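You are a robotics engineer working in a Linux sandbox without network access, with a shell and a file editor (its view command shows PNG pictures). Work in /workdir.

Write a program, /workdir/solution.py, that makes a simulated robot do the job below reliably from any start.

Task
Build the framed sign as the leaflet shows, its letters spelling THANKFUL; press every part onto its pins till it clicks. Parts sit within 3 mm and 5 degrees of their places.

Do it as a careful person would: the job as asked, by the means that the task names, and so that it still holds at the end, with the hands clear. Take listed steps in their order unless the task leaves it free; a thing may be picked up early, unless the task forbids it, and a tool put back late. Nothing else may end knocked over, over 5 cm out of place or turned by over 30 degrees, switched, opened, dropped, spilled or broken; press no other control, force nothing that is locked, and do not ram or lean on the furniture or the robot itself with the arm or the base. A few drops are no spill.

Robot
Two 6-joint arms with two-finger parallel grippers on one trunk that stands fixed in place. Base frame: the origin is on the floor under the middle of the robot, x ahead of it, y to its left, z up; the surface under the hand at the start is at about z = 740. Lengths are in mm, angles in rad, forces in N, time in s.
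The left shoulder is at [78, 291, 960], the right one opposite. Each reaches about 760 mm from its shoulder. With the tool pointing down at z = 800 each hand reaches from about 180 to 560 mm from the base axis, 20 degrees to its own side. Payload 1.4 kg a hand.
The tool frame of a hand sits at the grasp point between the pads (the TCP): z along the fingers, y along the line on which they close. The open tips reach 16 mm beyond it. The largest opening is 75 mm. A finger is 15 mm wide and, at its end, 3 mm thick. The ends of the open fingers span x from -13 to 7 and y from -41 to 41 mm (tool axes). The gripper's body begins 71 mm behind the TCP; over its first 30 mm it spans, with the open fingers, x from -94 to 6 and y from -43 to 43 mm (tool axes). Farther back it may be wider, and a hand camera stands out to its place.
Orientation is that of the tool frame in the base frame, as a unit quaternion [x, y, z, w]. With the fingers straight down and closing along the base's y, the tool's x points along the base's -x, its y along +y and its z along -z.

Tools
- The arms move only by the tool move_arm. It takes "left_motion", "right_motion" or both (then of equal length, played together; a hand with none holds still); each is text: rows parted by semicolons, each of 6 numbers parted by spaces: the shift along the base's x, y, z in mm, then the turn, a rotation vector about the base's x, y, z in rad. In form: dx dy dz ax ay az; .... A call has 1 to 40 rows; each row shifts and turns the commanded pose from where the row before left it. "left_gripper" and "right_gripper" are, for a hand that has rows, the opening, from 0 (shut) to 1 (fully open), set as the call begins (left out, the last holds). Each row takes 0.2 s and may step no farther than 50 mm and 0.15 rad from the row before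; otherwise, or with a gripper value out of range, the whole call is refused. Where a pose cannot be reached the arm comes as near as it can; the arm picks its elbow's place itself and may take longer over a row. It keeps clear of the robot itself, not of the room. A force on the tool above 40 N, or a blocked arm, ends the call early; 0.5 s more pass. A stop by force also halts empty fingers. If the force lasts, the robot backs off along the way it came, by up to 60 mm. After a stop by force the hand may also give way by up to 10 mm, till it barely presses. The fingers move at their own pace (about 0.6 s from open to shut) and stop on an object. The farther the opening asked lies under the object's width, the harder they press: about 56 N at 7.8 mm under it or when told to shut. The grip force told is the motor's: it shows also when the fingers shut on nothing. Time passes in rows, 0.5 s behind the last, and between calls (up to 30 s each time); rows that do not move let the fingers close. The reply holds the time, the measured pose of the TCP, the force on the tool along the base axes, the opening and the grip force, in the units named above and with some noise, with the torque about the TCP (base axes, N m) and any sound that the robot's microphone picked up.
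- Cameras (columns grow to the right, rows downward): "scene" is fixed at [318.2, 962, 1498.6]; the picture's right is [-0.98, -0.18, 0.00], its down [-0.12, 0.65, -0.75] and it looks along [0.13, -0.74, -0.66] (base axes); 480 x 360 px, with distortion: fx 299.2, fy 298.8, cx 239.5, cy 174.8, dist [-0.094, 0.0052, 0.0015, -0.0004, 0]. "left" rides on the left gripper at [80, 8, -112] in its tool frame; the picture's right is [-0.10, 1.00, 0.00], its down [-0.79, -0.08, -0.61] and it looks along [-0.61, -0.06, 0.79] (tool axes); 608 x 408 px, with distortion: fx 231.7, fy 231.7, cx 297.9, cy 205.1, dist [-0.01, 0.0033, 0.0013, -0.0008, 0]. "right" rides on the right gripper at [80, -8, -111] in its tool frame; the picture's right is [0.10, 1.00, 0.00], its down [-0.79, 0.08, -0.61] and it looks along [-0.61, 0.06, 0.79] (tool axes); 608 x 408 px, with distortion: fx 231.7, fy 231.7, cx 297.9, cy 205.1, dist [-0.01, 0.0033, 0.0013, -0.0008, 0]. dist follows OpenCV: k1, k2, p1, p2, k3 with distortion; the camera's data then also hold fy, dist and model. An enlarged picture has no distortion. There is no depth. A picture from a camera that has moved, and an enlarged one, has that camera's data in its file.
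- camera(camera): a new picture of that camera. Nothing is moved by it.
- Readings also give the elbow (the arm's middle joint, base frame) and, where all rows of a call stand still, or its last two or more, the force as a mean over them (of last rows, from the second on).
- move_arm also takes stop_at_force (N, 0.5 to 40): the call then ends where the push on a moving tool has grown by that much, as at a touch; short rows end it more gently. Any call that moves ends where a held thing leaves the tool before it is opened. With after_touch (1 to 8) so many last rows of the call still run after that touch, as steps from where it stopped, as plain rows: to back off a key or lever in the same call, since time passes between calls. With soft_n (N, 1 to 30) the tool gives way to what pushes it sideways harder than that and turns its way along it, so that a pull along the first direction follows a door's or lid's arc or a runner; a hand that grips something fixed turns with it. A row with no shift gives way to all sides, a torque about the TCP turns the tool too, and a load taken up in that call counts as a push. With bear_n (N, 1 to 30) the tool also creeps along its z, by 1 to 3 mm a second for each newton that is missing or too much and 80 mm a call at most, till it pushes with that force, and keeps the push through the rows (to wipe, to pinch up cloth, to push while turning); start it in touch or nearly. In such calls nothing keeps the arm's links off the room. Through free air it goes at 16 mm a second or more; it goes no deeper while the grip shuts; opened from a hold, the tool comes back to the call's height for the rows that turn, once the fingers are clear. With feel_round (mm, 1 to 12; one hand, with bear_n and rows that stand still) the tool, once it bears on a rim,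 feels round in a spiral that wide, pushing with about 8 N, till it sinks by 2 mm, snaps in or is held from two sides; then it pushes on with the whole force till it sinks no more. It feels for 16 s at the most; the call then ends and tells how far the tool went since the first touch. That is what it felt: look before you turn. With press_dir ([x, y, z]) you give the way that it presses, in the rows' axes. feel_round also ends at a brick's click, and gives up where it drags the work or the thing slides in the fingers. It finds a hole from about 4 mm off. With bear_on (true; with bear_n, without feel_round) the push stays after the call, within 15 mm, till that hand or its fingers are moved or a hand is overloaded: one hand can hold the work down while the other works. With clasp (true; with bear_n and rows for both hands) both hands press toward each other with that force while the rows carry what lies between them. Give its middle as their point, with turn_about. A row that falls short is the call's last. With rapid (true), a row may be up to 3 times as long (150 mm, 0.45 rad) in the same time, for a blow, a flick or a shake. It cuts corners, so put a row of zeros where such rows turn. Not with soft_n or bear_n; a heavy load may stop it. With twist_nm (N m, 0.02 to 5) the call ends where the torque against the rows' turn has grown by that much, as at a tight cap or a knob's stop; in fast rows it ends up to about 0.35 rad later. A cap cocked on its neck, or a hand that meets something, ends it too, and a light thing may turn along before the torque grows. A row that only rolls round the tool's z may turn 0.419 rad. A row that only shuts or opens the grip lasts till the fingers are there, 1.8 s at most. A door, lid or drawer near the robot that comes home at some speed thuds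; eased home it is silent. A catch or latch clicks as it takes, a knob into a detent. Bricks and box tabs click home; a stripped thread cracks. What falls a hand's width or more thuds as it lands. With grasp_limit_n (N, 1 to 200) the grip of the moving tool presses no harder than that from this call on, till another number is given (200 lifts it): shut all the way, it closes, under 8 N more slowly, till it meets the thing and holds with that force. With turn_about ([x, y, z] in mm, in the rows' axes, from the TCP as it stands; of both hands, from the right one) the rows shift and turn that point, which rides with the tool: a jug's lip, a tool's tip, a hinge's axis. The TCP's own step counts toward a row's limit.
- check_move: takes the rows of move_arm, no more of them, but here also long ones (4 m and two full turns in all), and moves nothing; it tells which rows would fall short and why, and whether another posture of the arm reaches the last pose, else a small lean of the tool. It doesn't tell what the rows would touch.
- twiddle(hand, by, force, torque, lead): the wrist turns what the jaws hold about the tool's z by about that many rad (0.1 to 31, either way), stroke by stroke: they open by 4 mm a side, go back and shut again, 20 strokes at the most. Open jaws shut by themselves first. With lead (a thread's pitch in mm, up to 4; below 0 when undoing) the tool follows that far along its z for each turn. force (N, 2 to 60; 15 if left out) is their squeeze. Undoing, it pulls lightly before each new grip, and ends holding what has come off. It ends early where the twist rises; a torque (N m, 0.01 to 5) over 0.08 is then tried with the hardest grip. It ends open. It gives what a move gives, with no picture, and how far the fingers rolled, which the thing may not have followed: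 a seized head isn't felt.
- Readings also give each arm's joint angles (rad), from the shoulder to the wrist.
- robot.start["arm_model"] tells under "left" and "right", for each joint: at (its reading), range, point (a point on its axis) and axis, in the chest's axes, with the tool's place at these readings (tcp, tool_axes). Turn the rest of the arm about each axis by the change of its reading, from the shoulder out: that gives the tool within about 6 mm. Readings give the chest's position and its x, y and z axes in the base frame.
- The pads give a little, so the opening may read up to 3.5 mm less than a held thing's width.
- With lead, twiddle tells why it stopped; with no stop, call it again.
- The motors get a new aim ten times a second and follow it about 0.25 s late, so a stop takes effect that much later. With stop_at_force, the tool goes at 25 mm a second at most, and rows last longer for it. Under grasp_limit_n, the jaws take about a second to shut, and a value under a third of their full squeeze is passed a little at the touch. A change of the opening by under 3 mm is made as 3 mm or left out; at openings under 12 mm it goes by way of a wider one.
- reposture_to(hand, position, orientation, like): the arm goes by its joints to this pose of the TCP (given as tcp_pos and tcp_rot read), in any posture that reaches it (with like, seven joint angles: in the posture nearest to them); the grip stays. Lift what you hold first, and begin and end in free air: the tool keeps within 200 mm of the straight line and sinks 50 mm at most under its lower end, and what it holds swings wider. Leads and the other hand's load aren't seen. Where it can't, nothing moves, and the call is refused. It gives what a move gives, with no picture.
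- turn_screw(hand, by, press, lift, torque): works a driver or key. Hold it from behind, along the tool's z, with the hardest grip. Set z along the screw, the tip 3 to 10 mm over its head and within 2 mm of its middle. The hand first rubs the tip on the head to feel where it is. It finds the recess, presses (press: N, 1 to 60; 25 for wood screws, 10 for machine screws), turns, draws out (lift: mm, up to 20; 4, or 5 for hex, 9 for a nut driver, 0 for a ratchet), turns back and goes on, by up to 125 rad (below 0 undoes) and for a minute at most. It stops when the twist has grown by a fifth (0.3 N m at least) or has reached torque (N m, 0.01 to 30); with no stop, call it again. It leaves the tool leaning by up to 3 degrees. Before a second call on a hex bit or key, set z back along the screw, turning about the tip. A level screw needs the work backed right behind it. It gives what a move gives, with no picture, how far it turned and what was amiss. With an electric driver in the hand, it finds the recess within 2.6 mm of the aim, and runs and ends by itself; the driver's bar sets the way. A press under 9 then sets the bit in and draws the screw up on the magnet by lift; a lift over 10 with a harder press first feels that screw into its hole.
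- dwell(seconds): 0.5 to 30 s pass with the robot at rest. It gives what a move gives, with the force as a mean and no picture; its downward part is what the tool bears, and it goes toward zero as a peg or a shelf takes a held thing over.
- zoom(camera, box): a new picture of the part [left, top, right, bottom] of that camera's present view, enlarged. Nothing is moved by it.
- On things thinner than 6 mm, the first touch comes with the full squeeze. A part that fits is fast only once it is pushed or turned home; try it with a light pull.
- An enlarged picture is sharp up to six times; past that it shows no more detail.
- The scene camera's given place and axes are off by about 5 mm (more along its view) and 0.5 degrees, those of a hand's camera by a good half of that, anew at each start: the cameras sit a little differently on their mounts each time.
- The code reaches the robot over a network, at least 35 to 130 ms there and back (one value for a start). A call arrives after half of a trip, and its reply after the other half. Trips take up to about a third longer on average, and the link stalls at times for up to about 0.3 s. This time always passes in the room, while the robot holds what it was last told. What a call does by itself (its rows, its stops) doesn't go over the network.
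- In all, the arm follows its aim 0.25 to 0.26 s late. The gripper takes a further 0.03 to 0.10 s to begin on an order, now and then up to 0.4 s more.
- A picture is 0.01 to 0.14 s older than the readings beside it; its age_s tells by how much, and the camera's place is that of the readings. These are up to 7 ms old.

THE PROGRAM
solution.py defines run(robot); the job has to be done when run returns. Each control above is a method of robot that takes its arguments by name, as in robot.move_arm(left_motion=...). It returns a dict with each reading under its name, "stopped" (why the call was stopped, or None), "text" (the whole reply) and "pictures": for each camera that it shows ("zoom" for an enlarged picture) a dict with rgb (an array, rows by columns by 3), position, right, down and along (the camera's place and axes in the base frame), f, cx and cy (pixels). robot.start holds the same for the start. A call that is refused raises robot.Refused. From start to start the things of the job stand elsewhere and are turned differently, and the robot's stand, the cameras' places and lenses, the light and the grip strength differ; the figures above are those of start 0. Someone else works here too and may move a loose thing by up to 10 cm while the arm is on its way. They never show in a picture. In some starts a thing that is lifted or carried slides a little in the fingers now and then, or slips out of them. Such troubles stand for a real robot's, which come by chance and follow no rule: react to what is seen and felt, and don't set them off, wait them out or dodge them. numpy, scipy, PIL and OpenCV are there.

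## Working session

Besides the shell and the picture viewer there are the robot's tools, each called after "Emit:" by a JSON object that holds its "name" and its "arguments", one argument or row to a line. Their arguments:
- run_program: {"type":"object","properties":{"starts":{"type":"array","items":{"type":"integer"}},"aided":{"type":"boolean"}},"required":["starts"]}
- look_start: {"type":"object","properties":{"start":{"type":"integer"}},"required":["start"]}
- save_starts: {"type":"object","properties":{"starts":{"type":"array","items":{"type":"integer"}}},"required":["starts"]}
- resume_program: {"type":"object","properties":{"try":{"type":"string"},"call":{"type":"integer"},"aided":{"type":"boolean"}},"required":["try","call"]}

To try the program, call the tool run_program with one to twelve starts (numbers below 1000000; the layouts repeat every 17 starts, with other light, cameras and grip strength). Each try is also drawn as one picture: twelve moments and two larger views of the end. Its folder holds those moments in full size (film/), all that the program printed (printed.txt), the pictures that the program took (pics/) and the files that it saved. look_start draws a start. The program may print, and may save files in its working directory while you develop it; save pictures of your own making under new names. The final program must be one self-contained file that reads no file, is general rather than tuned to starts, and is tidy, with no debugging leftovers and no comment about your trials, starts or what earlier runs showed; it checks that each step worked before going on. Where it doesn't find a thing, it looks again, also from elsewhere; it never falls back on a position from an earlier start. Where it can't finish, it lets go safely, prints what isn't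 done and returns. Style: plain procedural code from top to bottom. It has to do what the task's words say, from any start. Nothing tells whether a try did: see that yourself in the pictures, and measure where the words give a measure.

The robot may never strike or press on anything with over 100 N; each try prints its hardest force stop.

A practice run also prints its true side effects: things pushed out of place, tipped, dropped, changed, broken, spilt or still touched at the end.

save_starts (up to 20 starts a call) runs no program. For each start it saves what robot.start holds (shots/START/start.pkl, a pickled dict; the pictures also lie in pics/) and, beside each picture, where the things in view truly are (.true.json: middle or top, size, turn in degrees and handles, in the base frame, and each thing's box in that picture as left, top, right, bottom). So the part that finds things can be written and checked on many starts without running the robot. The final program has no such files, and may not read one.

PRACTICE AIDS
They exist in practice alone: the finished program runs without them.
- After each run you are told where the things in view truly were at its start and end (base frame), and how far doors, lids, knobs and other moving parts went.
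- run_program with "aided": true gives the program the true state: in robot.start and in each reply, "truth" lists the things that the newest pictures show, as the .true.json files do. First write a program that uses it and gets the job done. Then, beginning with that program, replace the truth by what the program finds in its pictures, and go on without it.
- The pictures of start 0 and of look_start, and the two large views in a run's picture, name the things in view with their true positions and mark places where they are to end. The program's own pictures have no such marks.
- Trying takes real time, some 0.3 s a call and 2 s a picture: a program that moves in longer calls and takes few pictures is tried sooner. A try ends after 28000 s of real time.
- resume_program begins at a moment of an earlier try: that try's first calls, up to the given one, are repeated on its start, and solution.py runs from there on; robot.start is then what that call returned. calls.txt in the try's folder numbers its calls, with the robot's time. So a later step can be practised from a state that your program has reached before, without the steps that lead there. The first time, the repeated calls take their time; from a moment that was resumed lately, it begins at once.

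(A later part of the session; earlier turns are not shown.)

```bash
cd /workdir; cat src/g_find.py
```

```text
# ---------------------------------------------------------------- finding the parts

SMALL = [kind for kind, shape in SHAPES.items() if shape['radius'] < 60]
LARGE = [kind for kind in SHAPES if kind not in SMALL]
WORK_LOW, WORK_HIGH = np.array([165, -850]), np.array([880, 730])


def items_of(part):
    """The part as a rigid group; the board with all that sits on it."""
    if part['kind'] != 'board':
        return [(part['kind'], EYE)]
    return [('board', EYE)] + [(other['kind'], other['seat']) for other in parts if other['seat'] is not None]


def loose_parts():
    return [part for part in parts if part['seat'] is None and part['T'] is not None]


def standing(*left_out):
    """Kind and pose of all that is known to stand on the table."""
    return [(kind, part['T'] @ T) for part in loose_parts() if not any(part is other for other in left_out)
            for kind, T in items_of(part)]


def layers(kind, T):
    """The part's outlines at several heights, to draw its silhouette from."""
    shape = SHAPES[kind]
    return [[place(T, np.c_[loop, np.full(len(loop), z)]) for loop in shape['loops']]
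            for z in np.linspace(0, shape['h'], int(shape['h'] / 3) + 2)]


def in_front(picture, loop):
    """The piece of the outline that lies in front of the camera."""
    depth = project(picture, loop)[1] - 25
    following = np.roll(depth, -1)
    crossing = loop + (np.roll(loop, -1, 0) - loop) * (depth / (depth - following + 1e-9))[:, None]
    return np.stack([loop, crossing], 1)[np.c_[depth > 0, (depth > 0) != (following > 0)]]


def silhouette(picture, items):
    mask = np.zeros(np.add(picture['mask'].shape, 8), np.uint8)
    for kind, T in items:
        for layer in layers(kind, T):
            loops = [project(picture, in_front(picture, loop))[0] + 4 for loop in layer]
            if len(loops[0]):
                cv2.fillPoly(mask, [np.round(uv * 8).astype(np.int32) for uv in loops if len(uv)], 1, shift=3)
    return mask[4:-4, 4:-4]


def close_ups(hand, kind, T, border=8):
    """Enlarged pictures of a part: one of a small part, one of each end of a large one."""
    box = SHAPES[kind]['box']
    if kind in SMALL:
        return [shoot(hand, place(T, box), border)]
    return [shoot(hand, place(T, np.c_[np.clip(s * box[:, 0], 45, None) * s, box[:, 1:]]), border) for s in (-1, 1)]


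def outline_matches(picture, evidence, kinds, middle, extent):
    """(quality, kind, pose) of the best fits of the kinds' silhouettes to the evidence: 1 thing, -1 table."""
    radius = max(SHAPES[kind]['radius'] for kind in kinds)
    step = 1.25 if radius < 60 else 3.0
    half = int((max(extent, radius) + radius * .3 + 25) / step)
    grid = np.stack(np.meshgrid(*[np.arange(-half, half + 1) * step] * 2), -1) + middle
    uv, depth = project(picture, np.dstack([grid, np.full(grid.shape[:2], TABLE)]))
    top_view = cv2.remap(evidence, uv.astype(np.float32), None, cv2.INTER_LINEAR) * (depth > 20)
    matches = []
    for kind in kinds:
        turns = np.radians(np.arange(0, 360, 10) if kind in SMALL else np.arange(0, 180, 2.5))
        best = []
        for yaw in turns:
            outlines = [[(on_plane(picture, project(picture, X)[0], flat(*middle))) / step for X in layer]
                        for layer in layers(kind, flat(*middle, yaw))]
            points = np.vstack([layer[0] for layer in outlines])
            corner = np.floor(points.min(0)) - 3
            size = (points.max(0) - corner + 4).astype(int)
            if size.max() > 2 * half:
                continue
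            inside = np.zeros(size[::-1], np.uint8)
            for layer in outlines:
                cv2.fillPoly(inside, [np.round((X - corner) * 8).astype(np.int32) for X in layer], 1, shift=3)
            ring = cv2.dilate(inside, np.ones((5, 5))) - inside
            response = cv2.matchTemplate(top_view, np.float32(inside / inside.sum() - ring / ring.sum()), cv2.TM_CCORR)
            _, quality, _, at = cv2.minMaxLoc(response)
            best.append((quality / 2, kind, flat(*(middle + (at - corner - half) * step), yaw)))
        best.sort(key=lambda match: -match[0])
        distinct = []
        for match in best:
            if len(distinct) < 2 and all(abs(wrap(yaw_of(match[2]) - yaw_of(d[2]))) > .5 for d in distinct):
                distinct.append(match)
        matches += distinct
    return sorted(matches, key=lambda match: -match[0])


def best_fit(guesses, pictures, spread, others):
    """The (kind, pose) guess that fits the pictures best, with its lead over the best different one."""
    fits = []
    for kind, T in guesses:
        items = items_of(parts[0]) if kind == 'board' else [(kind, EYE)]
        found = fit(solid(items, others), T, spread, pictures)
        fits.append(dict(found, kind=kind, merit=found['score'] + (.3 if kind in SMALL else 1) * found['marks']))
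    best = max(fits, key=lambda f: f['merit'])
    rivals = [f['merit'] for f in fits if f['kind'] != best['kind']
              or best['kind'] not in REVERSIBLE and abs(wrap(yaw_of(f['T']) - yaw_of(best['T']))) > .5]
    return dict(best, lead=best['merit'] - max(rivals, default=0))


def evidence_in(picture):
    """1 where the picture shows something unknown, -1 where it shows the table, else 0."""
    known = cv2.dilate(silhouette(picture, standing()), np.ones((3, 3))) > 0
    thing = np.clip((-.19 - blueness(picture)) / .1, -1, 1)
    return np.where(picture['mask'] | known & (thing > 0), 0, thing).astype(np.float32)


def wholly_seen(picture, kind, T):
    return in_view(picture, place(T, SHAPES[kind]['box']), 1).sum() > 5


def large_guesses(picture, middle, extent, area):
    """Which large parts, at which poses, a blob may be; the likeliest first."""
    evidence, light = evidence_in(picture), picture['pixels'][..., 1]
    if parts[0]['T'] is None and area > 25000:
        matches = outline_matches(picture, evidence, ['board'], middle, extent)[:1]
    else:
        dark = np.minimum(evidence, np.where(light < .95 * np.median(light[evidence < 0]), 1, -np.abs(evidence)))
        matches = outline_matches(picture, evidence, ['top plank', 'long rail', 'short rail'], middle, extent)
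        matches += outline_matches(picture, np.float32(dark), ['word plank'], middle, extent)
        matches = [match for match in matches if match[0] > .45 and wholly_seen(picture, *match[1:])]
    if not matches:
        return []
    quality, kind, T = max(matches, key=lambda match: match[0] + .2 * (match[1] == 'word plank'))
    alike = ['top plank', 'bottom plank'] if kind == 'top plank' else [kind]
    return [(k, T @ flat(0, 0, a, 0)) for k in alike for a in ((0,) if k in REVERSIBLE else (0, np.pi))] \
        + [match[1:] for match in matches if match[0] > quality - .15 and match[1] in REVERSIBLE and match[2] is not T]


def identify(picture, blob, area):
    """Which part the blob (its pixels) is, as a fit; None if no part fits it well."""
    hand = picture['hand']
    xy = on_plane(picture, blob, flat(0, 0, 0, TABLE + 5))
    middle, extent = (xy.min(0) + xy.max(0)) / 2, (xy.max(0) - xy.min(0)).max() / 2
    if extent < 72:
        pictures = [shoot(hand, np.c_[xy, np.full(len(xy), TABLE + 5)], 10)]
        matches = outline_matches(pictures[0], evidence_in(pictures[0]), SMALL, middle, extent)
        guesses = [match[1:] for match in matches[:7] if match[0] > max(.4, matches[0][0] - .2)]
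        spread = [2, 2, 1.5, .006, .006, .07]
    else:
        guesses = large_guesses(picture, middle, extent, area)
        pictures = close_ups(hand, *guesses[0]) if guesses else []
        spread = [7, 7, 2, .006, .006, .03] if guesses and guesses[0][0] == 'board' else [4, 4, 2, .006, .006, .025]
    if guesses:
        found = best_fit(guesses, pictures, spread, standing())
        kind = found['kind']
        if found['score'] > .5:
            model = solid(items_of(parts[0]) if kind == 'board' else [(kind, EYE)], standing())
            found.update(fit(model, found['T'], [2, 2, 5, .012, .012, .01], pictures))
        if (kind == 'board' or wholly_seen(picture, kind, found['T'])) and found['score'] > .66 and found['lead'] > .1 \
                and found['marks'] > (.72 if kind == 'short rail' else .35):
            return dict(found, picture=pictures[0])


def record(found):
    """Enter a part that was identified; one that was known elsewhere has been moved."""
    same = [part for part in parts if part['kind'] == found['kind'] and part['seat'] is None and not part['fell']
            and (part['T'] is None or not any(other['fell'] for other in parts))]
    if not same:
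        return
    part = min(same, key=lambda p: 30 if p['T'] is None else norm(p['T'][:2, 3] - found['T'][:2, 3]))
    forget(part)
    part['T'] = levelled(found['T'])
    note_sighting(part, found, found['picture'])
    mark_table(place(part['T'], SHAPES[part['kind']]['cloud'])[:, :2])


def forget(part):
    if part['T'] is not None:
        part.update({'last': part['T'][:3, 3], 'last yaw': yaw_of(part['T']), 'fell': part['askew']})
    part.update(T=None, askew=False)
    sightings[:] = [s for s in sightings if s['part'] is not part]


def mark_table(xy):
    cell = np.clip((xy - MAP_LOW) // MAP_STEP, 0, np.array(table_seen.shape[::-1]) - 1).astype(int)
    table_seen[cell[:, 1], cell[:, 0]] = 1


def take_stock(hand):
    """One wide picture: forget parts that have gone, identify new ones, and map where the table lies open.

    Gives the picture and the blobs left unexplained: x, y, area, and whether they join the surroundings."""
    picture = shoot(hand)
    eye, thing = picture['T'][:3, 3], blueness(picture) < -.19
    rows, columns = thing.shape
    uv = np.stack(np.meshgrid(np.arange(columns), np.arange(rows)), -1)
    xy = on_plane(picture, uv.reshape(-1, 2), flat(0, 0)).reshape(uv.shape)
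    on_table = (xy > WORK_LOW).all(2) & (xy < WORK_HIGH).all(2)
    near = on_table & (norm(xy - eye[:2]) < 1.9 * (eye[2] - TABLE))
    pixel = np.hypot(norm(xy - eye[:2]), eye[2] - TABLE) / picture['f']
    empty = (cv2.distanceTransform(np.uint8(~thing), cv2.DIST_L2, 3) - 3) * pixel > 3
    for part in loose_parts():
        core = (silhouette(picture, [(part['kind'], part['T'])]) > 0) & near & ~picture['mask'] & (pixel < 2.2)
        if (pixel[core] ** 2).sum() > 300 and empty[core].mean() > .12 \
                and fit(solid(items_of(part), standing(part)), part['T'], [3, 3, 3, .01, .01, .02], [picture])['score'] < .6:
            forget(part)
    regions = cv2.connectedComponents(np.uint8(thing & ~picture['mask']))[1]
    surroundings = np.isin(regions, regions[thing & ~on_table & ~picture['mask']])
    tried, unknown = np.zeros_like(near), []
    while missing():
        known = cv2.dilate(silhouette(picture, standing()), np.ones((5, 5))) > 0
        fresh = cv2.morphologyEx(np.uint8(thing & near & ~picture['mask'] & ~known), cv2.MORPH_OPEN, np.ones((2, 2)))
        count, labels = cv2.connectedComponents(fresh)
        blobs = [((pixel[blob] ** 2).sum(), blob) for blob in (labels == i for i in range(1, count)) if not tried[blob].all()]
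        blobs = [(area, blob) for area, blob in blobs if area > 300]
        if not blobs:
            break
        area, blob = min(blobs, key=lambda b: b[0])
        cut = (cv2.dilate(np.uint8(blob), np.ones((5, 5))) > 0) & (picture['mask'] | ~near)
        cut_off = cut.any() or blob[[0, 1, -1]].any() or blob[:, [0, 1, -1]].any()
        found = None if cut_off and area < 2500 else identify(picture, uv[blob], area)
        lacking = len(missing())
        if found is not None:
            record(found)
        if len(missing()) == lacking:
            tried |= blob
            unknown.append(np.r_[xy[blob].mean(0), area, surroundings[blob].mean() > .5])
    mark_table(xy[near & ~thing & ~picture['mask']])
    return picture, unknown


def convincing(found):
    return found['score'] > .66 and found['good'] > 30 and (found['marks'] > .35 or found['marked'] < 12)


def certain(found):
    return convincing(found) and found['score'] > .8 and (found['marks'] > .6 or found['marked'] < 12)


def merit(found):
    return found['score'] + .3 * found['marks']


def measure(hand, part, spread=3.0):
    """Fit the part near where it is thought to lie, in close-ups from where the hand is."""
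    pictures, fits = close_ups(hand, part['kind'], part['T'], 5 + 2 * spread), []
    for s, rise in ((spread, spread / 2), (spread, .5), (2.5 * spread, spread), (2.5 * spread, .5)):
        spin = s / SHAPES[part['kind']]['radius']
        lean = max(spin / 2, .03) if part['askew'] else .002 * s
        fits.append(fit(solid(items_of(part), standing(part)), part['T'], [s, s, rise, lean, lean, spin], pictures))
        if certain(fits[-1]):
            break
    return max(filter(convincing, fits), key=merit, default=None)


def faces_of(kind):
    """Points on the part's top and underside."""
    cloud = SHAPES[kind]['cloud'] * (1, 1, 0)
    return np.vstack([cloud, cloud + (0, 0, SHAPES[kind]['h'])])


def let_fall(kind, T, eye):
    """The pose slid along the line of sight till the part rests on the table or on what is known to stand there."""
    lifts = np.arange(40) * 1.5
    for _ in range(2):
        X = place(T, faces_of(kind))
        sunk = X[:, 2].min() - TABLE
        stuck = clash(standing(), X + np.outer(lifts - sunk, (0, 0, 1))[:, None], -1.5)
        ray = eye - X.mean(0)
        T = pose(np.eye(3), ray / ray[2] * (lifts[stuck].max(initial=0) - sunk)) @ T
    return T


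def any_turns(kind, yaw):
    """The ways in which a part that fell, turned by yaw, may lie."""
    if kind in LARGE:
        rolls = (0, .3, -.3, .7, -.7, QUARTER) if kind in REVERSIBLE else (0, .17, -.17, .4, -.4)
        a, pitch, roll = (g.ravel() for g in np.meshgrid(yaw + np.arange(-20, 21) * .035, (0, .08, -.08, .17, -.17), rolls))
        return about(2, a) @ about(1, pitch) @ about(0, roll)
    leans = [(0, 0)] + [(lean, 2 * np.pi * (i + .5) / count) for lean, count in ((.3, 6), (.62, 10), (1, 12), (1.45, 12))
                        for i in range(count)]
    return np.array([about(2, way) @ about(1, lean) @ about(2, a) @ about(0, flip) for lean, way in leans
                     for flip in (0, np.pi) for a in np.arange(0, 2 * np.pi, .16 if lean < .7 else .26)])


def lying_guesses(picture, kind, centre, yaw):
    """Poses round the centre at which the part's edges, turned any way, lie on edges that nothing known explains."""
    shape, plane = SHAPES[kind], flat(*centre[:2], 0, TABLE + 15)
    step = 1.4 if kind in SMALL else 2.2
    span, rim = int(105 / step), int((1.25 * shape['radius'] + 25) / step)
    grid = np.stack(np.meshgrid(*[np.arange(-span - rim, span + rim + 1) * step] * 2, 0), -1)[:, :, 0]
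    X = place(plane, grid.reshape(-1, 3))
    uv = np.float32(project(picture, X)[0].reshape(*grid.shape[:2], 2))
    view = cv2.remap(np.sqrt(cv2.GaussianBlur(picture['pixels'], (0, 0), .8)), uv, None, cv2.INTER_LINEAR)
    dx, dy = (cv2.Sobel(view, -1, *order) / 4 for order in ((1, 0), (0, 1)))
    doubled = ((dx + 1j * dy) ** 2).mean(2) * in_view(picture, X).reshape(grid.shape[:2])
    strength = np.maximum(np.sqrt(np.abs(doubled)) - .15, 0)
    across = np.array([strength / (strength + .5) * np.maximum(np.cos(np.angle(doubled) - a), 0) ** 2
                       for a in np.arange(8) * np.pi / 4], np.float32)

    def cells(S):
        a, b = (on_plane(picture, project(picture, S[:, :3] + s * S[:, 3:6])[0], plane) / step for s in (0, .1))
        way = np.round(np.arctan2(*(b - a).T[::-1]) * 8 / np.pi + 4).astype(int) % 8
        return np.c_[way, np.round(a[:, ::-1]).astype(int)]

    for way, row, column in cells(solid(standing())(EYE, picture, 2)) + (0, span + rim, span + rim):
        if min(row, column) > 1:
            across[np.arange(way - 1, way + 2) % 8, row - 1:row + 2, column - 1:column + 2] = 0
    across = np.array([cv2.blur(cv2.dilate(layer, np.ones((3, 3))), (3, 3)) for layer in across]) - .3
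    eye, middle, matches = picture['T'][:3, 3], np.r_[shape['centre'], shape['h'] / 2], []
    for R in any_turns(kind, yaw):
        T = pose(R, plane[:3, 3] - R @ middle)
        local = place(inv(T), eye)
        S = edges(shape, local, 4 if kind in SMALL else 9)
        S = S[(S[:, 6] < FOOT) & ~hidden(shape, local, S[:, :3], -.35)]
        votes = sum(across[way, rim + row:rim + row + 2 * span + 1, rim + column:rim + column + 2 * span + 1]
                    for way, row, column in cells(np.c_[place(T, S[:, :3]), S[:, 3:6] @ R.T]))
        _, quality, _, at = cv2.minMaxLoc(votes)
        matches.append((quality, pose(np.eye(3), np.r_[np.subtract(at, span) * step, 0]) @ T))
    guesses = []
    for _, T in sorted(matches, key=lambda match: -match[0])[:400]:
        if len(guesses) < 14 and all(norm(offset(T, U) * (1, 1, 0, 18, 18, shape['radius'])) > 10 for U in guesses):
            guesses.append(T)
    return [let_fall(kind, T, eye) for T in guesses]


def hunt(hand, part, centre):
    """Look round the centre for a part that fell, however it lies and whatever it lies on."""
    kind, shape = part['kind'], SHAPES[part['kind']]
    model, tip = solid([(kind, EYE)], standing()), 3 / shape['radius']
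    reach = 100 + shape['radius']
    picture = shoot(hand, np.array([(*(centre[:2] + xy), TABLE + 15) for xy in rect(1.7 * reach, 1.7 * reach)]))

    def refine(guesses, pictures, spread):
        fits = [fit(model, T, spread * np.array([3, 3, 3, .13, .13, tip]) if kind in SMALL else
                    spread * np.array([4, 4, 4, *(.03 + .12 * np.abs(T[:2, 0])), tip]), pictures, place(T, shape['box']).mean(0))
                for T in guesses]
        fits = [f for f in fits if f['good'] > 30 and not clash(standing(), place(f['T'], faces_of(kind)) + (0, 0, 6), -4)]
        return sorted(fits, key=lambda f: -merit(f) - .04 * f['T'][2, 2])

    fits = refine(lying_guesses(picture, kind, centre, part['last yaw']), [picture], 1)[:4]
    if fits:
        fits = refine([f['T'] for f in fits], close_ups(hand, kind, fits[0]['T'], 12), .4)
    if fits and fits[0]['score'] > .7 and (convincing(fits[0]) or abs(fits[0]['T'][2, 2]) < .6):
        T = fits[0]['T']
        part['askew'] = np.abs(place(T, shape['box'][:4] * .8)[:, 2] - TABLE).max() > 5
        part.update(T=T if part['askew'] else levelled(T), fell=False)


def board_outline(picture):
    """The bare board's pose from its warm-coloured outline, with the camera's pose still rough."""
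    blue = blueness(picture)
    warm = cv2.morphologyEx(np.uint8((blue < -.65) & ~picture['mask']), cv2.MORPH_OPEN, np.ones((5, 5)))
    beside_table = cv2.dilate(np.uint8((blue > -.19) & ~picture['mask']), np.ones((7, 7)))
    half, best = SHAPES['board']['high'], None
    for contour in cv2.findContours(warm, cv2.RETR_EXTERNAL, cv2.CHAIN_APPROX_NONE)[0]:
        uv = contour[:, 0]
        rim = uv[beside_table[uv[:, 1], uv[:, 0]] > 0].astype(float)
        middle, size, angle = cv2.minAreaRect(np.float32(on_plane(picture, uv, flat(0, 0, 0, TABLE + 7))))
        if len(rim) < 100 or min(size) < 120 or max(size) > 600 or not (150 < middle[0] < 750 and abs(middle[1]) < 500):
            continue
        guess = flat(*middle, np.radians(angle + 90 * (size[1] > size[0])), TABLE + 7)

        def distances(d):
            outside = (np.abs(on_plane(picture, rim, moved(guess, d, guess[:3, 3]))) - half).max(1)
            return np.r_[outside * np.sqrt(100 / len(rim)), d / (100, 100, 20, .07, .07, 1)]

        result = least_squares(distances, np.zeros(6), loss='soft_l1', x_scale=(1, 1, 1, .005, .005, .005))
        cover = (np.abs(distances(result.x)[:-6]) < 3 * np.sqrt(100 / len(rim))).mean()
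        if cover > .7 and (best is None or cover * len(rim) > best[0]):
            best = cover * len(rim), moved(guess, result.x, guess[:3, 3]) @ flat(0, 0, 0, -7)


def calibrate_on_board(hand):
    """Learn the arm's errors from how its camera sees the board out of several postures."""
    board, used, views = parts[0], [], 0
    target = np.array([450, 0, TABLE]) if board['T'] is None else board['T'][:3, 3]
    for attempt in range(9):
        choices = viewpoints(hand, target, 370 if views < 3 else 260)
        view = another_view(choices, used)
        bring(hand, choices[0] if view is None else view, gap=0)
        picture = shoot(hand)
        rough = board_outline(picture)
        if rough is None:
            continue
        pictures = [picture] + close_ups(hand, 'board', rough)
        found = best_fit([('board', rough), ('board', rough @ flat(0, 0, np.pi, 0))], pictures,
                         [4, 4, 4, .015, .015, .015], ())
        target = np.r_[rough[:2, 3], TABLE]
        askew = views > 2 and found['T'][2, 2] < np.cos(.025)
        if found['score'] > .7 and found['lead'] > .08 and not askew:
            if board['T'] is not None and views and norm(board['T'][:2, 3] - found['T'][:2, 3]) > 25:
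                forget(board)
            if board['T'] is None:
                board['T'] = levelled(found['T'])
            note_sighting(board, found, picture)
            calibrate_arms()
            views += 1
            if views == 4:
                break
    return views > 1


SURVEY = [(260, .55, 985, 0), (450, .5, 940, .2), (450, -.05, 940, .2), (430, -.6, 940, .2), (260, -.5, 985, 0)]
SECOND_SURVEY = [(350, .9, 950, .1), (230, 0, 970, -.2), (370, .2, 960, 0), (370, -.3, 960, 0), (350, -.9, 950, .1)]


def missing():
    return [part for part in parts if part['T'] is None and part['seat'] is None]


def survey(hand, views, calibrating=False):
    unknown = []
    for view in views:
        bring(hand, around_base(hand, *view), gap=0)
        known = loose_parts()
        picture, blobs = take_stock(hand)
        unknown += blobs
        if calibrating:
            for part in known:
                if part['T'] is not None and part['kind'] in LARGE \
                        and in_view(picture, place(part['T'], SHAPES[part['kind']]['box'])).all():
                    found = fit(solid(items_of(part), standing(part)), part['T'], [2, 2, 2, .006, .006, .008], [picture])
                    if found['score'] > .6:
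                        note_sighting(part, found, picture)
            calibrate_arms()
        elif not missing():
            break
    return unknown


def look_at(target, used, distance=260):
    """Take stock round the target from a viewpoint not used yet."""
    hands = sorted(HANDS, key=lambda hand: hand != nearer_hand(target))
    for hand in hands:
        view = another_view(viewpoints(hand, np.r_[target[:2], TABLE], distance), used)
        if view is not None:
            bring(hand, view, gap=0)
            for part in missing():
                if part['fell']:
                    hunt(hand, part, target)
            return take_stock(hand)[1]
    return []


def promise(blob, unknown):
    """How likely an unexplained blob is to be one of the missing parts."""
    fitting = any((part['kind'] in SMALL) == (blob[2] < 2500) for part in missing())
    return min(sum(norm(other[:2] - blob[:2]) < 40 for other in unknown), 2) + 2 * fitting - 4 * blob[3]


def find_missing(unknown=()):
    """Look for the parts whose place is unknown: where they last were, at unexplained blobs, then everywhere."""
    unknown = list(unknown)
    for part in missing():
        used = []
        for distance in (280, 330, 230):
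            if part['T'] is None and part['last'] is not None:
                unknown += look_at(part['last'], used, distance + SHAPES[part['kind']]['radius'] / 3)
    used = []
    for views in ((), SECOND_SURVEY, SURVEY):
        for hand in HANDS:
            if missing():
                unknown += survey(hand, views)
        visited = []
        for blob in sorted(unknown, key=lambda blob: -promise(blob, unknown)):
            explained = clash(standing(), np.r_[blob[:2], TABLE][None], 10)
            if missing() and not explained and len(visited) < 6 and all(norm(blob[:2] - xy) > 60 for xy in visited):
                visited.append(blob[:2])
                look_at(blob, used, 240 if blob[2] < 2500 else 330)
        unknown = []
    return not missing()


def get_ready(the_robot):
    """Set up the state, calibrate cameras and arms, and find all parts."""
    global robot
    robot = the_robot
    parts[:] = [dict(kind=kind, T=None, seat=None, last=None, fell=False, askew=False, clicked=False, failures=0) for kind in KIT]
    sightings.clear()
    heard.clear()
    table_seen[:] = 0
    arms.update({hand: dict(error=np.zeros(len(ERROR_SPREAD)), stays=False, shots=0) for hand in HANDS})
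    take_readings(robot.start)
    for hand, arm in arms.items():
        data = robot.start['pictures'][hand]
        arm['command'] = arm['read']
        arm['mount'] = arm['told mount'] = inv(arm['read']) @ camera_pose(data)
        arm['lens'] = dict(f=data['f'], c=np.array([data['cx'], data['cy']]))
        arm['size'] = np.array(data['rgb'].shape[1::-1], float)
    unknown = []
    for hand in HANDS:
        for bearing in (.3, -.2, .7, -.6):
            bring(hand, around_base(hand, 260, bearing, 960), gap=FULL_GAP)
            set_gap(hand, FULL_GAP)
            if calibrate_mount(hand):
                break
        if not calibrate_on_board(hand):
            return False
        mark_table(place(parts[0]['T'], SHAPES['board']['cloud'])[:, :2])
        unknown += survey(hand, SURVEY, True)
    return find_missing(unknown)
```

```bash
cd /workdir; cat src/h_hand.py src/i_plan.py
```

```text
# ---------------------------------------------------------------- grasps and clearance

def finger_cloud():
    points = []
    for z in (16, 13, 10, 7, 3, -2, -7, -12, -20, -30, -40, -50, -62):
        back, outer, rear = (np.interp(-z, (-16, 11.2, 62), values) for values in ((-4.8, -28.5, -72), (3, 7.6, 28), (3, 5, 12)))
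        for s in np.linspace(0, 1, 4 if z > -10 else 6):
            points += [(6.5 + s * (back - 6.5), y, z) for y in (0, outer + s * (rear - outer))]
    return np.array(points)


FINGER_CLOUD = finger_cloud()
BODY_CLOUD = np.array([(x, y, z) for x in np.linspace(-94, 6, 8) for y in np.linspace(-43, 43, 7) for z in (-70, -84)]
                      + [(30 * np.cos(a) - 44, 30 * np.sin(a), z) for a in np.arange(12) * np.pi / 6 for z in (-105, -130, -160)]
                      + [(86 + x, y, z - 120) for x, z in ((18, 0), (0, 18), (-18, 0), (0, -18)) for y in (-22, 0, 22)])
GRIPPER = np.vstack([FINGER_CLOUD, FINGER_CLOUD * (1, -1, 1), BODY_CLOUD])
JAW = np.repeat([(0, .5, 0), (0, -.5, 0), (0, 0, 0)], [len(FINGER_CLOUD), len(FINGER_CLOUD), len(BODY_CLOUD)], 0)


def gripper_points(T, gap):
    """Points on the gripper at the poses T; those of its body are lowered by a safe distance."""
    X = place(T, GRIPPER + np.multiply.outer(gap, JAW))
    X[..., 2] -= np.clip(-GRIPPER[:, 2] / 12, 0, 5)
    return X


def clash(items, X, grow):
    """Which of the point sets X come within grow mm, sideways, of the (kind, pose) items."""
    hit = np.zeros(X.shape[:-1], bool)
    for kind, T in items:
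        shape = SHAPES[kind]
        corners = place(T, shape['box'])
        near = (X < corners.max(0) + (grow, grow, 0)).all(-1) & (X[..., :2] > corners.min(0)[:2] - grow).all(-1)
        P = place(inv(T), X[near])
        inside = (depth_in(shape, P[:, :2]) > -grow) & (P[:, 2] < shape['h'])
        for x, y, radius, height in shape['pins']:
            inside |= (norm(P[:, :2] - (x, y)) < radius + grow + .5) & (P[:, 2] < shape['h'] + height)
        hit[near] |= inside & (P[:, 2] > -max(grow, 0) - 2)
    return hit.any(-1)


def in_the_way(X, grow, *left_out):
    """For each of the point sets X, which of the parts it meets."""
    return np.stack([clash(standing(*(other for other in parts if other is not part), *left_out), X, grow)
                     for part in parts], -1)


def over_table(X):
    """Which of the points lie over table that was seen, and so not beyond its edge or at the leaflet."""
    closed = cv2.morphologyEx(np.uint8(table_seen), cv2.MORPH_CLOSE, np.ones((7, 7)))
    cell = np.clip((X[..., :2] - MAP_LOW) // MAP_STEP, 0, np.array(closed.shape[::-1]) - 1).astype(int)
    return closed[cell[..., 1], cell[..., 0]] > 0


def room_cost(X):
    """Infinite for gripper points in the table or the robot's stand, high for those that may meet the leaflet."""
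    x, y, z = np.moveaxis(X, -1, 0)
    barred = (z < TABLE) | (np.abs(y) < 448) & ((x < 135) | (x < 172) & (z < 865))
    return np.where(barred.any(-1), np.inf, 30.0 * ((x > 620) & ~over_table(X)).any(-1))


def reach_cost(hand, T, least=4.0):
    """Grows as the poses T, or those a little above them, come near the arm's limits."""
    room = np.minimum(margin(hand, T), margin(hand, raised(T, 45)) + 4)
    return np.where(room > least, 12 / np.maximum(room, 1.5) + 4 * (room < 6), np.inf)


# Where the pads close on the small parts: x, y, the turn from closing along y, and the width there.
GRIP_SPOTS = {'T': [(0, 0, 0, 44), (0, 17.5, QUARTER, 33)],
              'H': [(12, 0, 0, 44), (-10, 0, 0, 44), (0, 0, QUARTER, 33)],
              'A': [(6.8, 0, 0, 44), (-6.8, 0, 0, 44)],
              'N': [(12, 0, 0, 44), (-10, 0, 0, 44), (0, 0, QUARTER, 33)],
              'K': [(-10, 0, 0, 44), (11, 0, 0, 44), (.2, -17, QUARTER, 32.4)],
              'F': [(-10, 0, 0, 44), (0, 17.5, QUARTER, 33)],
              'U': [(8, 0, 0, 44), (-8, 0, 0, 44), (0, 3, QUARTER, 33)],
              'L': [(-10, 0, 0, 44), (0, -17.5, QUARTER, 33)],
              'left sprig': [(-21, 1.8, 0, 34.2), (3, -1.8, 0, 37.7)],
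              'right sprig': [(21, 1.8, 0, 34.2), (-3, -1.8, 0, 37.7)],
              'heart': [(0, 8, QUARTER, 42.2)]}
TIP_HEIGHTS = {'word plank': [5, 11.6], 'long rail': [13], 'short rail': [13, 19.4], 'board': [12.5]}


def grip_spots(kind):
    shape = SHAPES[kind]
    if kind == 'board':
        return [(x, y, angle, 2 * radius) for x, y, radius, height in shape['pins'] if height > 10
                for angle in np.arange(6) * np.pi / 6]
    return GRIP_SPOTS.get(kind) or [(x, 0, 0, 2 * shape['high'][1]) for x in (-130, -90, -60, -30, 0, 30, 60, 90, 130)
                                    if abs(x) < shape['high'][0] - 12]


def make_grasps(kind):
    """Ways to hold the part: tool poses in its frame, widths, and costs for carrying it and for seating it."""
    shape, rows = SHAPES[kind], []
    marks = np.array([(x, y, shape['h']) for x, y, *_ in (*shape['holes'], *shape['pins'])])
    for x, y, angle, width in grip_spots(kind):
        for yaw in (angle, angle + np.pi):
            for tilt in (-.2, 0, .2, .4, .6, .8):
                for tip in TIP_HEIGHTS.get(kind, [3]):
                    G = downward(np.zeros(3), yaw, tilt)
                    G[:2, 3], G[2, 3] = (x, y) - place(G, (5 * max(tilt, 0) - 1, 0, 12))[:2], \
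                        tip - place(G, FINGER_EDGE)[:, 2].min()
                    ahead = place(inv(G), marks)[:, 0]
                    carry = 3 * (tilt - .1) ** 2 + 4 / (shape['top'] - tip)
                    carry += 0 if kind == 'board' else (x / 70) ** 2 * (1 + (kind == 'word plank'))
                    seats = abs(x) < 65 and tilt < .5 and ((ahead > -92) & (ahead < 74)).any() and (angle == 0 or kind == 'heart')
                    rows.append((G, width, width + OPEN_BY, carry, carry + 3 * (tilt - .15) ** 2 if seats else np.inf, EYE))
    return dict(zip(GRASP_KEYS, map(np.array, zip(*rows))))


OPEN_BY = 14.0
GRASP_KEYS = ('G', 'width', 'opening', 'carry', 'seating', 'release')
GRASPS = {kind: make_grasps(kind) for kind in SHAPES}


def gentlest_release(kind, G, width):
    """The pose, as upright and low as the gripper allows, from which the held part settles right side up; and its cost."""
    axis = np.cross(G[:3, 2], (0, 0, -1))
    angle = np.arange(0, 1.5, .1)
    T = pose(turn(np.outer(angle, axis / (norm(axis) + 1e-9))), np.zeros(3))
    lowest = place(T, faces_of(kind))[..., 2].min(1)
    lift = np.maximum(-lowest, 1.5 - gripper_points(T @ G, np.full(len(T), width + 6))[..., 2].min(1))
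    topples = .55 if kind.endswith('rail') else 1.1
    cost = 2 * angle ** 2 + (lift + lowest) / 15 + 30 * np.maximum(angle - topples, 0) + 50 * ((T @ G)[:, 2, 2] > -.3)
    return raised(T, lift)[cost.argmin()], cost.min()


def grasps_of(part):
    """The usual grasps; for a part that lies askew, grasps from above by any pair of its sides or by its faces."""
    kind, shape, T, rows = part['kind'], SHAPES[part['kind']], part['T'], []
    if not part['askew']:
        return GRASPS[kind]
    holds = [((x, y), about(2, angle)[:, 1], width) for x, y, angle, width in grip_spots(kind)]
    inner = np.argwhere(shape['depth'][::20, ::20] > 3)[:, ::-1] * 5 + shape['low'] - 12
    holds += [(xy, (0, 0, 1), shape['h']) for xy in ([hold[0] for hold in holds] if kind in LARGE else inner[::3])]
    for xy, axis, width in holds:
        for y in (T[:3, :3] @ axis, -T[:3, :3] @ axis):
            z = (0, 0, -1) + y[2] * y
            for tilt, depth in product((-.35, 0, .3, .55, .8), (11, 13.5, 16)) if abs(y[2]) < .72 else ():
                R = np.c_[np.cross(y, z) / norm(z), y, z / norm(z)] @ about(1, -tilt)
                G = inv(T) @ pose(R, place(T, (*xy, shape['h'] / 2)) - R @ (4 * tilt - 1, 0, depth))
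                release, cost = gentlest_release(kind, G, width)
                cost += tilt ** 2 + 3 * y[2] ** 2 + ((depth - 10) / 5) ** 2 + (norm(xy - shape['centre']) / 60) ** 2
                rows += [(G, width, width + more, cost + 20 / more, np.inf, release) for more in (OPEN_BY, 7)
                         if not clash([(kind, EYE)], gripper_points(G, width + more), 1)]
    return dict(zip(GRASP_KEYS, map(np.array, zip(*rows)))) if rows else GRASPS[kind]


def one_of(grasps, i):
    return {key: column[i] for key, column in grasps.items()}


def grip_costs(hand, part, T, grasps):
    """Cost of each grasp of the part as it lies at T, and for each which parts are in its way."""
    W = T @ grasps['G']
    cost, blocked = reach_cost(hand, W), np.zeros((len(W), len(parts)), bool)
    ok = np.isfinite(cost)
    X = gripper_points(W[ok], grasps['opening'][ok])
    cost[ok] += room_cost(X)
    blocked[ok] = in_the_way(X, 1.5 if part['askew'] else 3, part)
    return cost, blocked


def seat_costs(hand, kind, seat, board):
    """The seat's variants for a board at the given pose, each with the cost of seating the part by each grasp."""
    grasps, ways = GRASPS[kind], []
    last = next(i for i, step in enumerate(STEPS) if any(T is seat for _, T in step))
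    neighbours = [('board', board)] + [(k, board @ T) for step in STEPS[:last + 1] for k, T in step if T is not seat]
    for variant in (seat, seat @ flat(0, 0, np.pi, 0))[:1 + (kind in REVERSIBLE)]:
        W = board @ variant @ grasps['G']
        cost = grasps['seating'] + 2 * reach_cost(hand, W)
        ok = np.isfinite(cost)
        X = gripper_points(W[ok], grasps['width'][ok] + 3)
        cost[ok] += room_cost(X) + np.where(clash(neighbours, X, .8), np.inf, 0) + clash(neighbours, X, 2.5)
        ways.append((variant, cost))
    return ways


# ---------------------------------------------------------------- planning
# Costs are in rough units of effort and risk; clearing one part out of the way counts about 6.

BOARD_HOME = (333.0, -35.0)
DIRECT_LIMIT = 9.0
chance = np.random.default_rng(1)


def board_home():
    """Where both arms reach all seats: across the front of the robot, turned the nearer way."""
    return flat(*BOARD_HOME, np.copysign(QUARTER, yaw_of(parts[0]['T'])))


def board_at_home():
    d = offset(parts[0]['T'], board_home())
    return norm(d[:2]) < 15 and abs(d[5]) < .08


def open_seats(kind):
    taken = [part['seat'][:3, 3] for part in parts if part['seat'] is not None]
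    return [T for k, T in SEATS if k == kind and not any(np.allclose(T[:3, 3], p) for p in taken)]


def seating_by_hand(kind, seat):
    """For each hand, the cost of seating the part by each grasp once the board is at home."""
    board = parts[0]['T'] if board_at_home() else board_home()
    return {hand: np.min([cost for _, cost in seat_costs(hand, kind, seat, board)], 0) for hand in HANDS}


def whim(part, shape):
    """Random costs that grow with each failure, so that the next try goes another way."""
    return chance.random(shape) * min(part['failures'], 4) * 1.2


def distance_to_shoulder(T):
    return min(norm(T[:2, 3] - base[:2]) for base in BASE.values())


def clearing_costs(fixed):
    """What it takes to get each part out of the way; the board and the fixed ones must stay."""
    return np.array([0 if part['T'] is None else 1e3 if part is parts[0] or any(part is other for other in fixed)
                     else 6 + max(distance_to_shoulder(part['T']) - 500, 0) / 12 for part in parts])


def plan_direct(part, seat):
    """The cheapest way to take the part from where it lies straight to the seat."""
    best, grasps = dict(cost=np.inf), GRASPS[part['kind']]
    for hand in HANDS:
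        pick, blocked = grip_costs(hand, part, part['T'], grasps)
        for variant, seating in seat_costs(hand, part['kind'], seat, parts[0]['T']):
            cost = np.where(blocked.any(1), np.inf, pick + seating)
            i = (cost + whim(part, len(cost))).argmin()
            if cost[i] < best['cost']:
                best = dict(cost=cost[i], part=part, hand=hand, grasp=one_of(grasps, i), seat=variant)
    return best


def plan_carry(part, grasps, keep_free):
    """How to carry the part to a free spot, if possible one from which it can go straight to its seat."""
    kind, options = part['kind'], []
    shape, seating = SHAPES[kind], seating_by_hand(kind, open_seats(kind)[0])
    spots = flat(*chance.uniform((200, -680, -np.pi), (580, 680, np.pi), (2500 if kind in SMALL else 6000, 3)).T)
    spots = spots[over_table(place(spots, shape['box'][:4] * 1.15)).all(1) & (place(spots, shape['box'])[..., 0].min(1) > 180)]
    spots = spots[~in_the_way(place(spots, shape['cloud']), 11, part).any(1)]
    apart = 45 if part['askew'] else 18
    room = np.stack([place(spots, shape['cloud'][::2] + (x, y, 0)) for x, y in rect(1.4 * apart, 1.4 * apart)], 1)
    spot_cost = in_the_way(room, 11, part).sum((1, 2)) * .7 + ~over_table(room).all((1, 2)) * 2 * part['askew'] \
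        + norm(spots[:, :2, 3] - part['T'][:2, 3]) / 250 + np.array([max(distance_to_shoulder(T) - 360, 0) / 50 for T in spots])
    onward = np.full(len(spots), 12.0)
    for hand, cost in seating.items():
        useful = np.argsort(cost)[:16]
        onward = np.minimum(onward, (reach_cost(hand, spots[:, None] @ GRASPS[kind]['G'][useful]) + cost[useful]).min(1))
    setting = grasps['release'] @ grasps['G']
    for hand in HANDS:
        pick, blocked = grip_costs(hand, part, part['T'], grasps)
        pick = np.where(blocked.any(1), np.inf, pick + grasps['carry'] + whim(part, len(pick)))
        useful = np.argsort(pick)[:16]
        cost = reach_cost(hand, spots[:, None] @ setting[useful]) + pick[useful]
        options += [(c.min() + spot_cost[i] + onward[i], hand, useful[c.argmin()], i) for i, c in enumerate(cost)
                    if np.isfinite(c.min())]
    best = dict(cost=np.inf)
    for cost, hand, j, i in sorted(options):
        if cost > best['cost']:
            break
        if clash([(kind, spots[i])], keep_free, 11):
            continue
        X = gripper_points(spots[i] @ setting[j], grasps['width'][j] + 6)
        cost += room_cost(X) + 1e3 * in_the_way(X, 8, part).any()
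        if cost < min(best['cost'], 100):
            cost += min(access_at(part, spots[i], GRASPS[kind], seating, np.full(len(parts), 20))[0], 12) - onward[i]
        if cost < min(best['cost'], 100):
            best = dict(cost=cost, hand=hand, grasp=one_of(grasps, j), spot=spots[i] @ grasps['release'][j])
    return best


def access_at(part, T, grasps, seating, clearing):
    """Cost of picking the part up if it lay at T, the parts in the way of that, and the room that the gripper needs."""
    best = np.inf, np.zeros(len(parts), bool), np.empty((0, 3))
    for hand in HANDS:
        if norm(T[:2, 3] - BASE[hand][:2]) < 700 + SHAPES[part['kind']]['radius']:
            cost, blocked = grip_costs(hand, part, T, grasps)
            cost = cost + blocked @ clearing + np.minimum(seating[hand], grasps['carry'] + 4)
            i = cost.argmin()
            if cost[i] < best[0]:
                best = cost[i], blocked[i], gripper_points(T @ grasps['G'][i], grasps['opening'][i])
    return best


def fingertip_at(point, yaw, tilt, roll):
    """Tool poses that bring the lowest edge of the shut fingers' tips to the points."""
    T = downward(np.zeros(3), yaw, tilt, roll)
    corners = place(T, [(.8, y, TIP) for y in (-3, 3)])
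    lowest = np.where(corners[..., :1, 2:] < corners[..., 1:, 2:], corners[..., :1, :], corners[..., 1:, :])[..., 0, :]
    return pose(T[..., :3, :3], point - lowest)


def hooks(part, pull):
    """Tool poses with the shut fingers behind an edge or a pin of the part, to draw it along, and their costs."""
    shape, small = SHAPES[part['kind']], part['kind'] in SMALL
    u = pull[:2] @ part['T'][:2, :2]
    rim = along(shape['loops'][0], 4 if small else 8)
    ahead = np.roll(rim, -1, 0) - np.roll(rim, 1, 0)
    rim = rim[(ahead[:, 0] * u[1] - ahead[:, 1] * u[0]) / norm(ahead) > (.65 if small else .88)]
    holds = [(x, y, 0, shape['h']) for x, y in rim]
    holds += [(x - radius * u[0], y - radius * u[1], shape['h'], shape['h'] + height) for x, y, radius, height in shape['pins']]
    holds = np.array(holds).reshape(-1, 4)
    aside = np.abs((holds[:, :2] - shape['centre']) @ (-u[1], u[0])) / (7 if small else 11)
    i, tilt, roll, shallow = (g.ravel() for g in np.meshgrid(
        np.flatnonzero(aside < 2.5 + 3 * min(part['failures'], 3)), [.05, .3, .55, .75, .9, 1.0, 1.06], [-QUARTER, QUARTER], [0, 1]))
    slope = np.tan(tilt + .17)
    depth = np.minimum(holds[i, 3] - holds[i, 2] - 2, np.where(shallow, 4, np.maximum(14 / slope, 6.5)))
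    beyond = depth * slope + np.where(shallow, 1.5, 4)
    points = place(part['T'], np.c_[holds[i, :2] - np.outer(beyond, u), holds[i, 3] - depth])
    return fingertip_at(points, np.arctan2(-pull[1], -pull[0]), tilt, roll), 2 * tilt ** 2 + np.minimum(aside[i] ** 2, 6 + aside[i]) + 4 * shallow


def plan_access(part, grasps, seating, fixed):
    """How to get at the part: a stroke that rakes it into reach, if any, and the parts to clear away for that."""
    shape, clearing = SHAPES[part['kind']], clearing_costs(fixed)
    cost, blocked, room = access_at(part, part['T'], grasps, seating, clearing)
    best = dict(cost=cost, blocked=blocked, room=room, way=None)
    if part['askew']:
        return best
    lengths = np.arange(1, 20) * 15.0
    for angle in chance.uniform(0, 1) + np.radians(np.arange(0, 360, 12)):
        pull = np.array([np.cos(angle), np.sin(angle), 0])
        poses, base_cost = hooks(part, pull)
        for hand in HANDS:
            cost = 2 + base_cost + reach_cost(hand, poses, 0) + whim(part, len(poses))
            W, cost = poses[cost < best['cost']], cost[cost < best['cost']]
            X = gripper_points(W, np.zeros(len(W)))
            in_landing = in_the_way(X, 3, part)
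            cost += room_cost(X + (0, 0, 2)) + 1e3 * clash([(part['kind'], part['T'])], X, .5)
            if not (cost + in_landing @ clearing < best['cost']).any():
                continue
            i = (cost + in_landing @ clearing).argmin()
            shifts = pose(np.eye(3), np.outer(lengths, pull))
            bodies = place(shifts @ part['T'], shape['cloud'])
            swept = np.concatenate([bodies, place(shifts, X[i])], 1)
            met = np.logical_or.accumulate(in_the_way(swept, 6, part)) | in_landing[i]
            possible = np.logical_and.accumulate((margin(hand, shifts @ W[i]) > 0) & (bodies[..., 0].min(1) > 180)
                                                 & (room_cost(place(shifts, X[i] + (0, 0, 2))) < 40)
                                                 & (over_table(bodies).mean(1) > .9))
            for k in np.flatnonzero(possible)[1:]:
                so_far = cost[i] + lengths[k] / 70 + met[k] @ clearing
                if so_far < best['cost']:
                    rest, blocked, room = access_at(part, shifts[k] @ part['T'], grasps, seating, clearing * ~met[k])
                    if so_far + rest < best['cost']:
                        best = dict(cost=so_far + rest, blocked=met[k] | blocked, room=np.vstack([*swept[:k + 1], X[i], room]),
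                                    way=(lengths[k] + 8) * pull, hand=hand, hook=inv(part['T']) @ W[i])
    return best


def board_grasps():
    """Grasps to slide the board by: its dowels, and the large parts that are fast on it."""
    sets = [GRASPS['board']] + [dict(GRASPS[part['kind']], G=part['seat'] @ GRASPS[part['kind']]['G'])
                                for part in parts if part['clicked'] and part['kind'] in LARGE]
    grasps = {key: np.concatenate([one[key] for one in sets]) for key in sets[0]}
    free = ~clash(items_of(parts[0]), gripper_points(grasps['G'], grasps['opening']), 1.5)
    return one_of(grasps, free)


def plan_slide():
    """The board's way home, the parts that lie in it, and for each hand the grasp that takes it farthest along it."""
    board, home = parts[0], board_home()
    start, grasps = levelled(board['T']), board_grasps()
    count = int(norm(offset(start, home) * (1, 1, 1, 0, 0, 200)) / 13) + 2
    path = np.array([blend(start, home, s) for s in np.linspace(0, 1, count)])
    swept = place(path[1:], SHAPES['board']['cloud'])
    blocked, holds = in_the_way(swept, 9, board).any(0), {}
    for hand, side in zip(HANDS, (1, -1)):
        W, best = path[:, None] @ grasps['G'], np.inf
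        costs = np.where(side * (W[..., 1, 3] - path[:, None, 1, 3]) > 40, reach_cost(hand, W), np.inf)
        for i in np.flatnonzero(costs[:2].max(0) < 8):
            X = gripper_points(W[:, i], grasps['opening'][i])
            crossing = np.maximum(25 - (side * (X[..., 1] - path[:, None, 1, 3])).min(1), 0)
            cost = costs[:, i] + room_cost(X) + crossing / 8 + 10 * (in_the_way(X, 3, board) & ~blocked).any(1)
            steps = np.logical_and.accumulate(cost < 8).sum()
            total = 20 * (count - steps) / count + 2 * (steps < count) + cost[:steps].max(initial=0) + grasps['carry'][i] \
                + whim(board, ())
            if steps > 1 and total < best:
                best, holds[hand] = total, dict(one_of(grasps, i), steps=steps)
    steps = min(hold['steps'] for hold in holds.values()) if len(holds) == 2 else 0
    return dict(blocked=blocked, room=np.vstack(swept), holds=holds, path=path[:steps])
```

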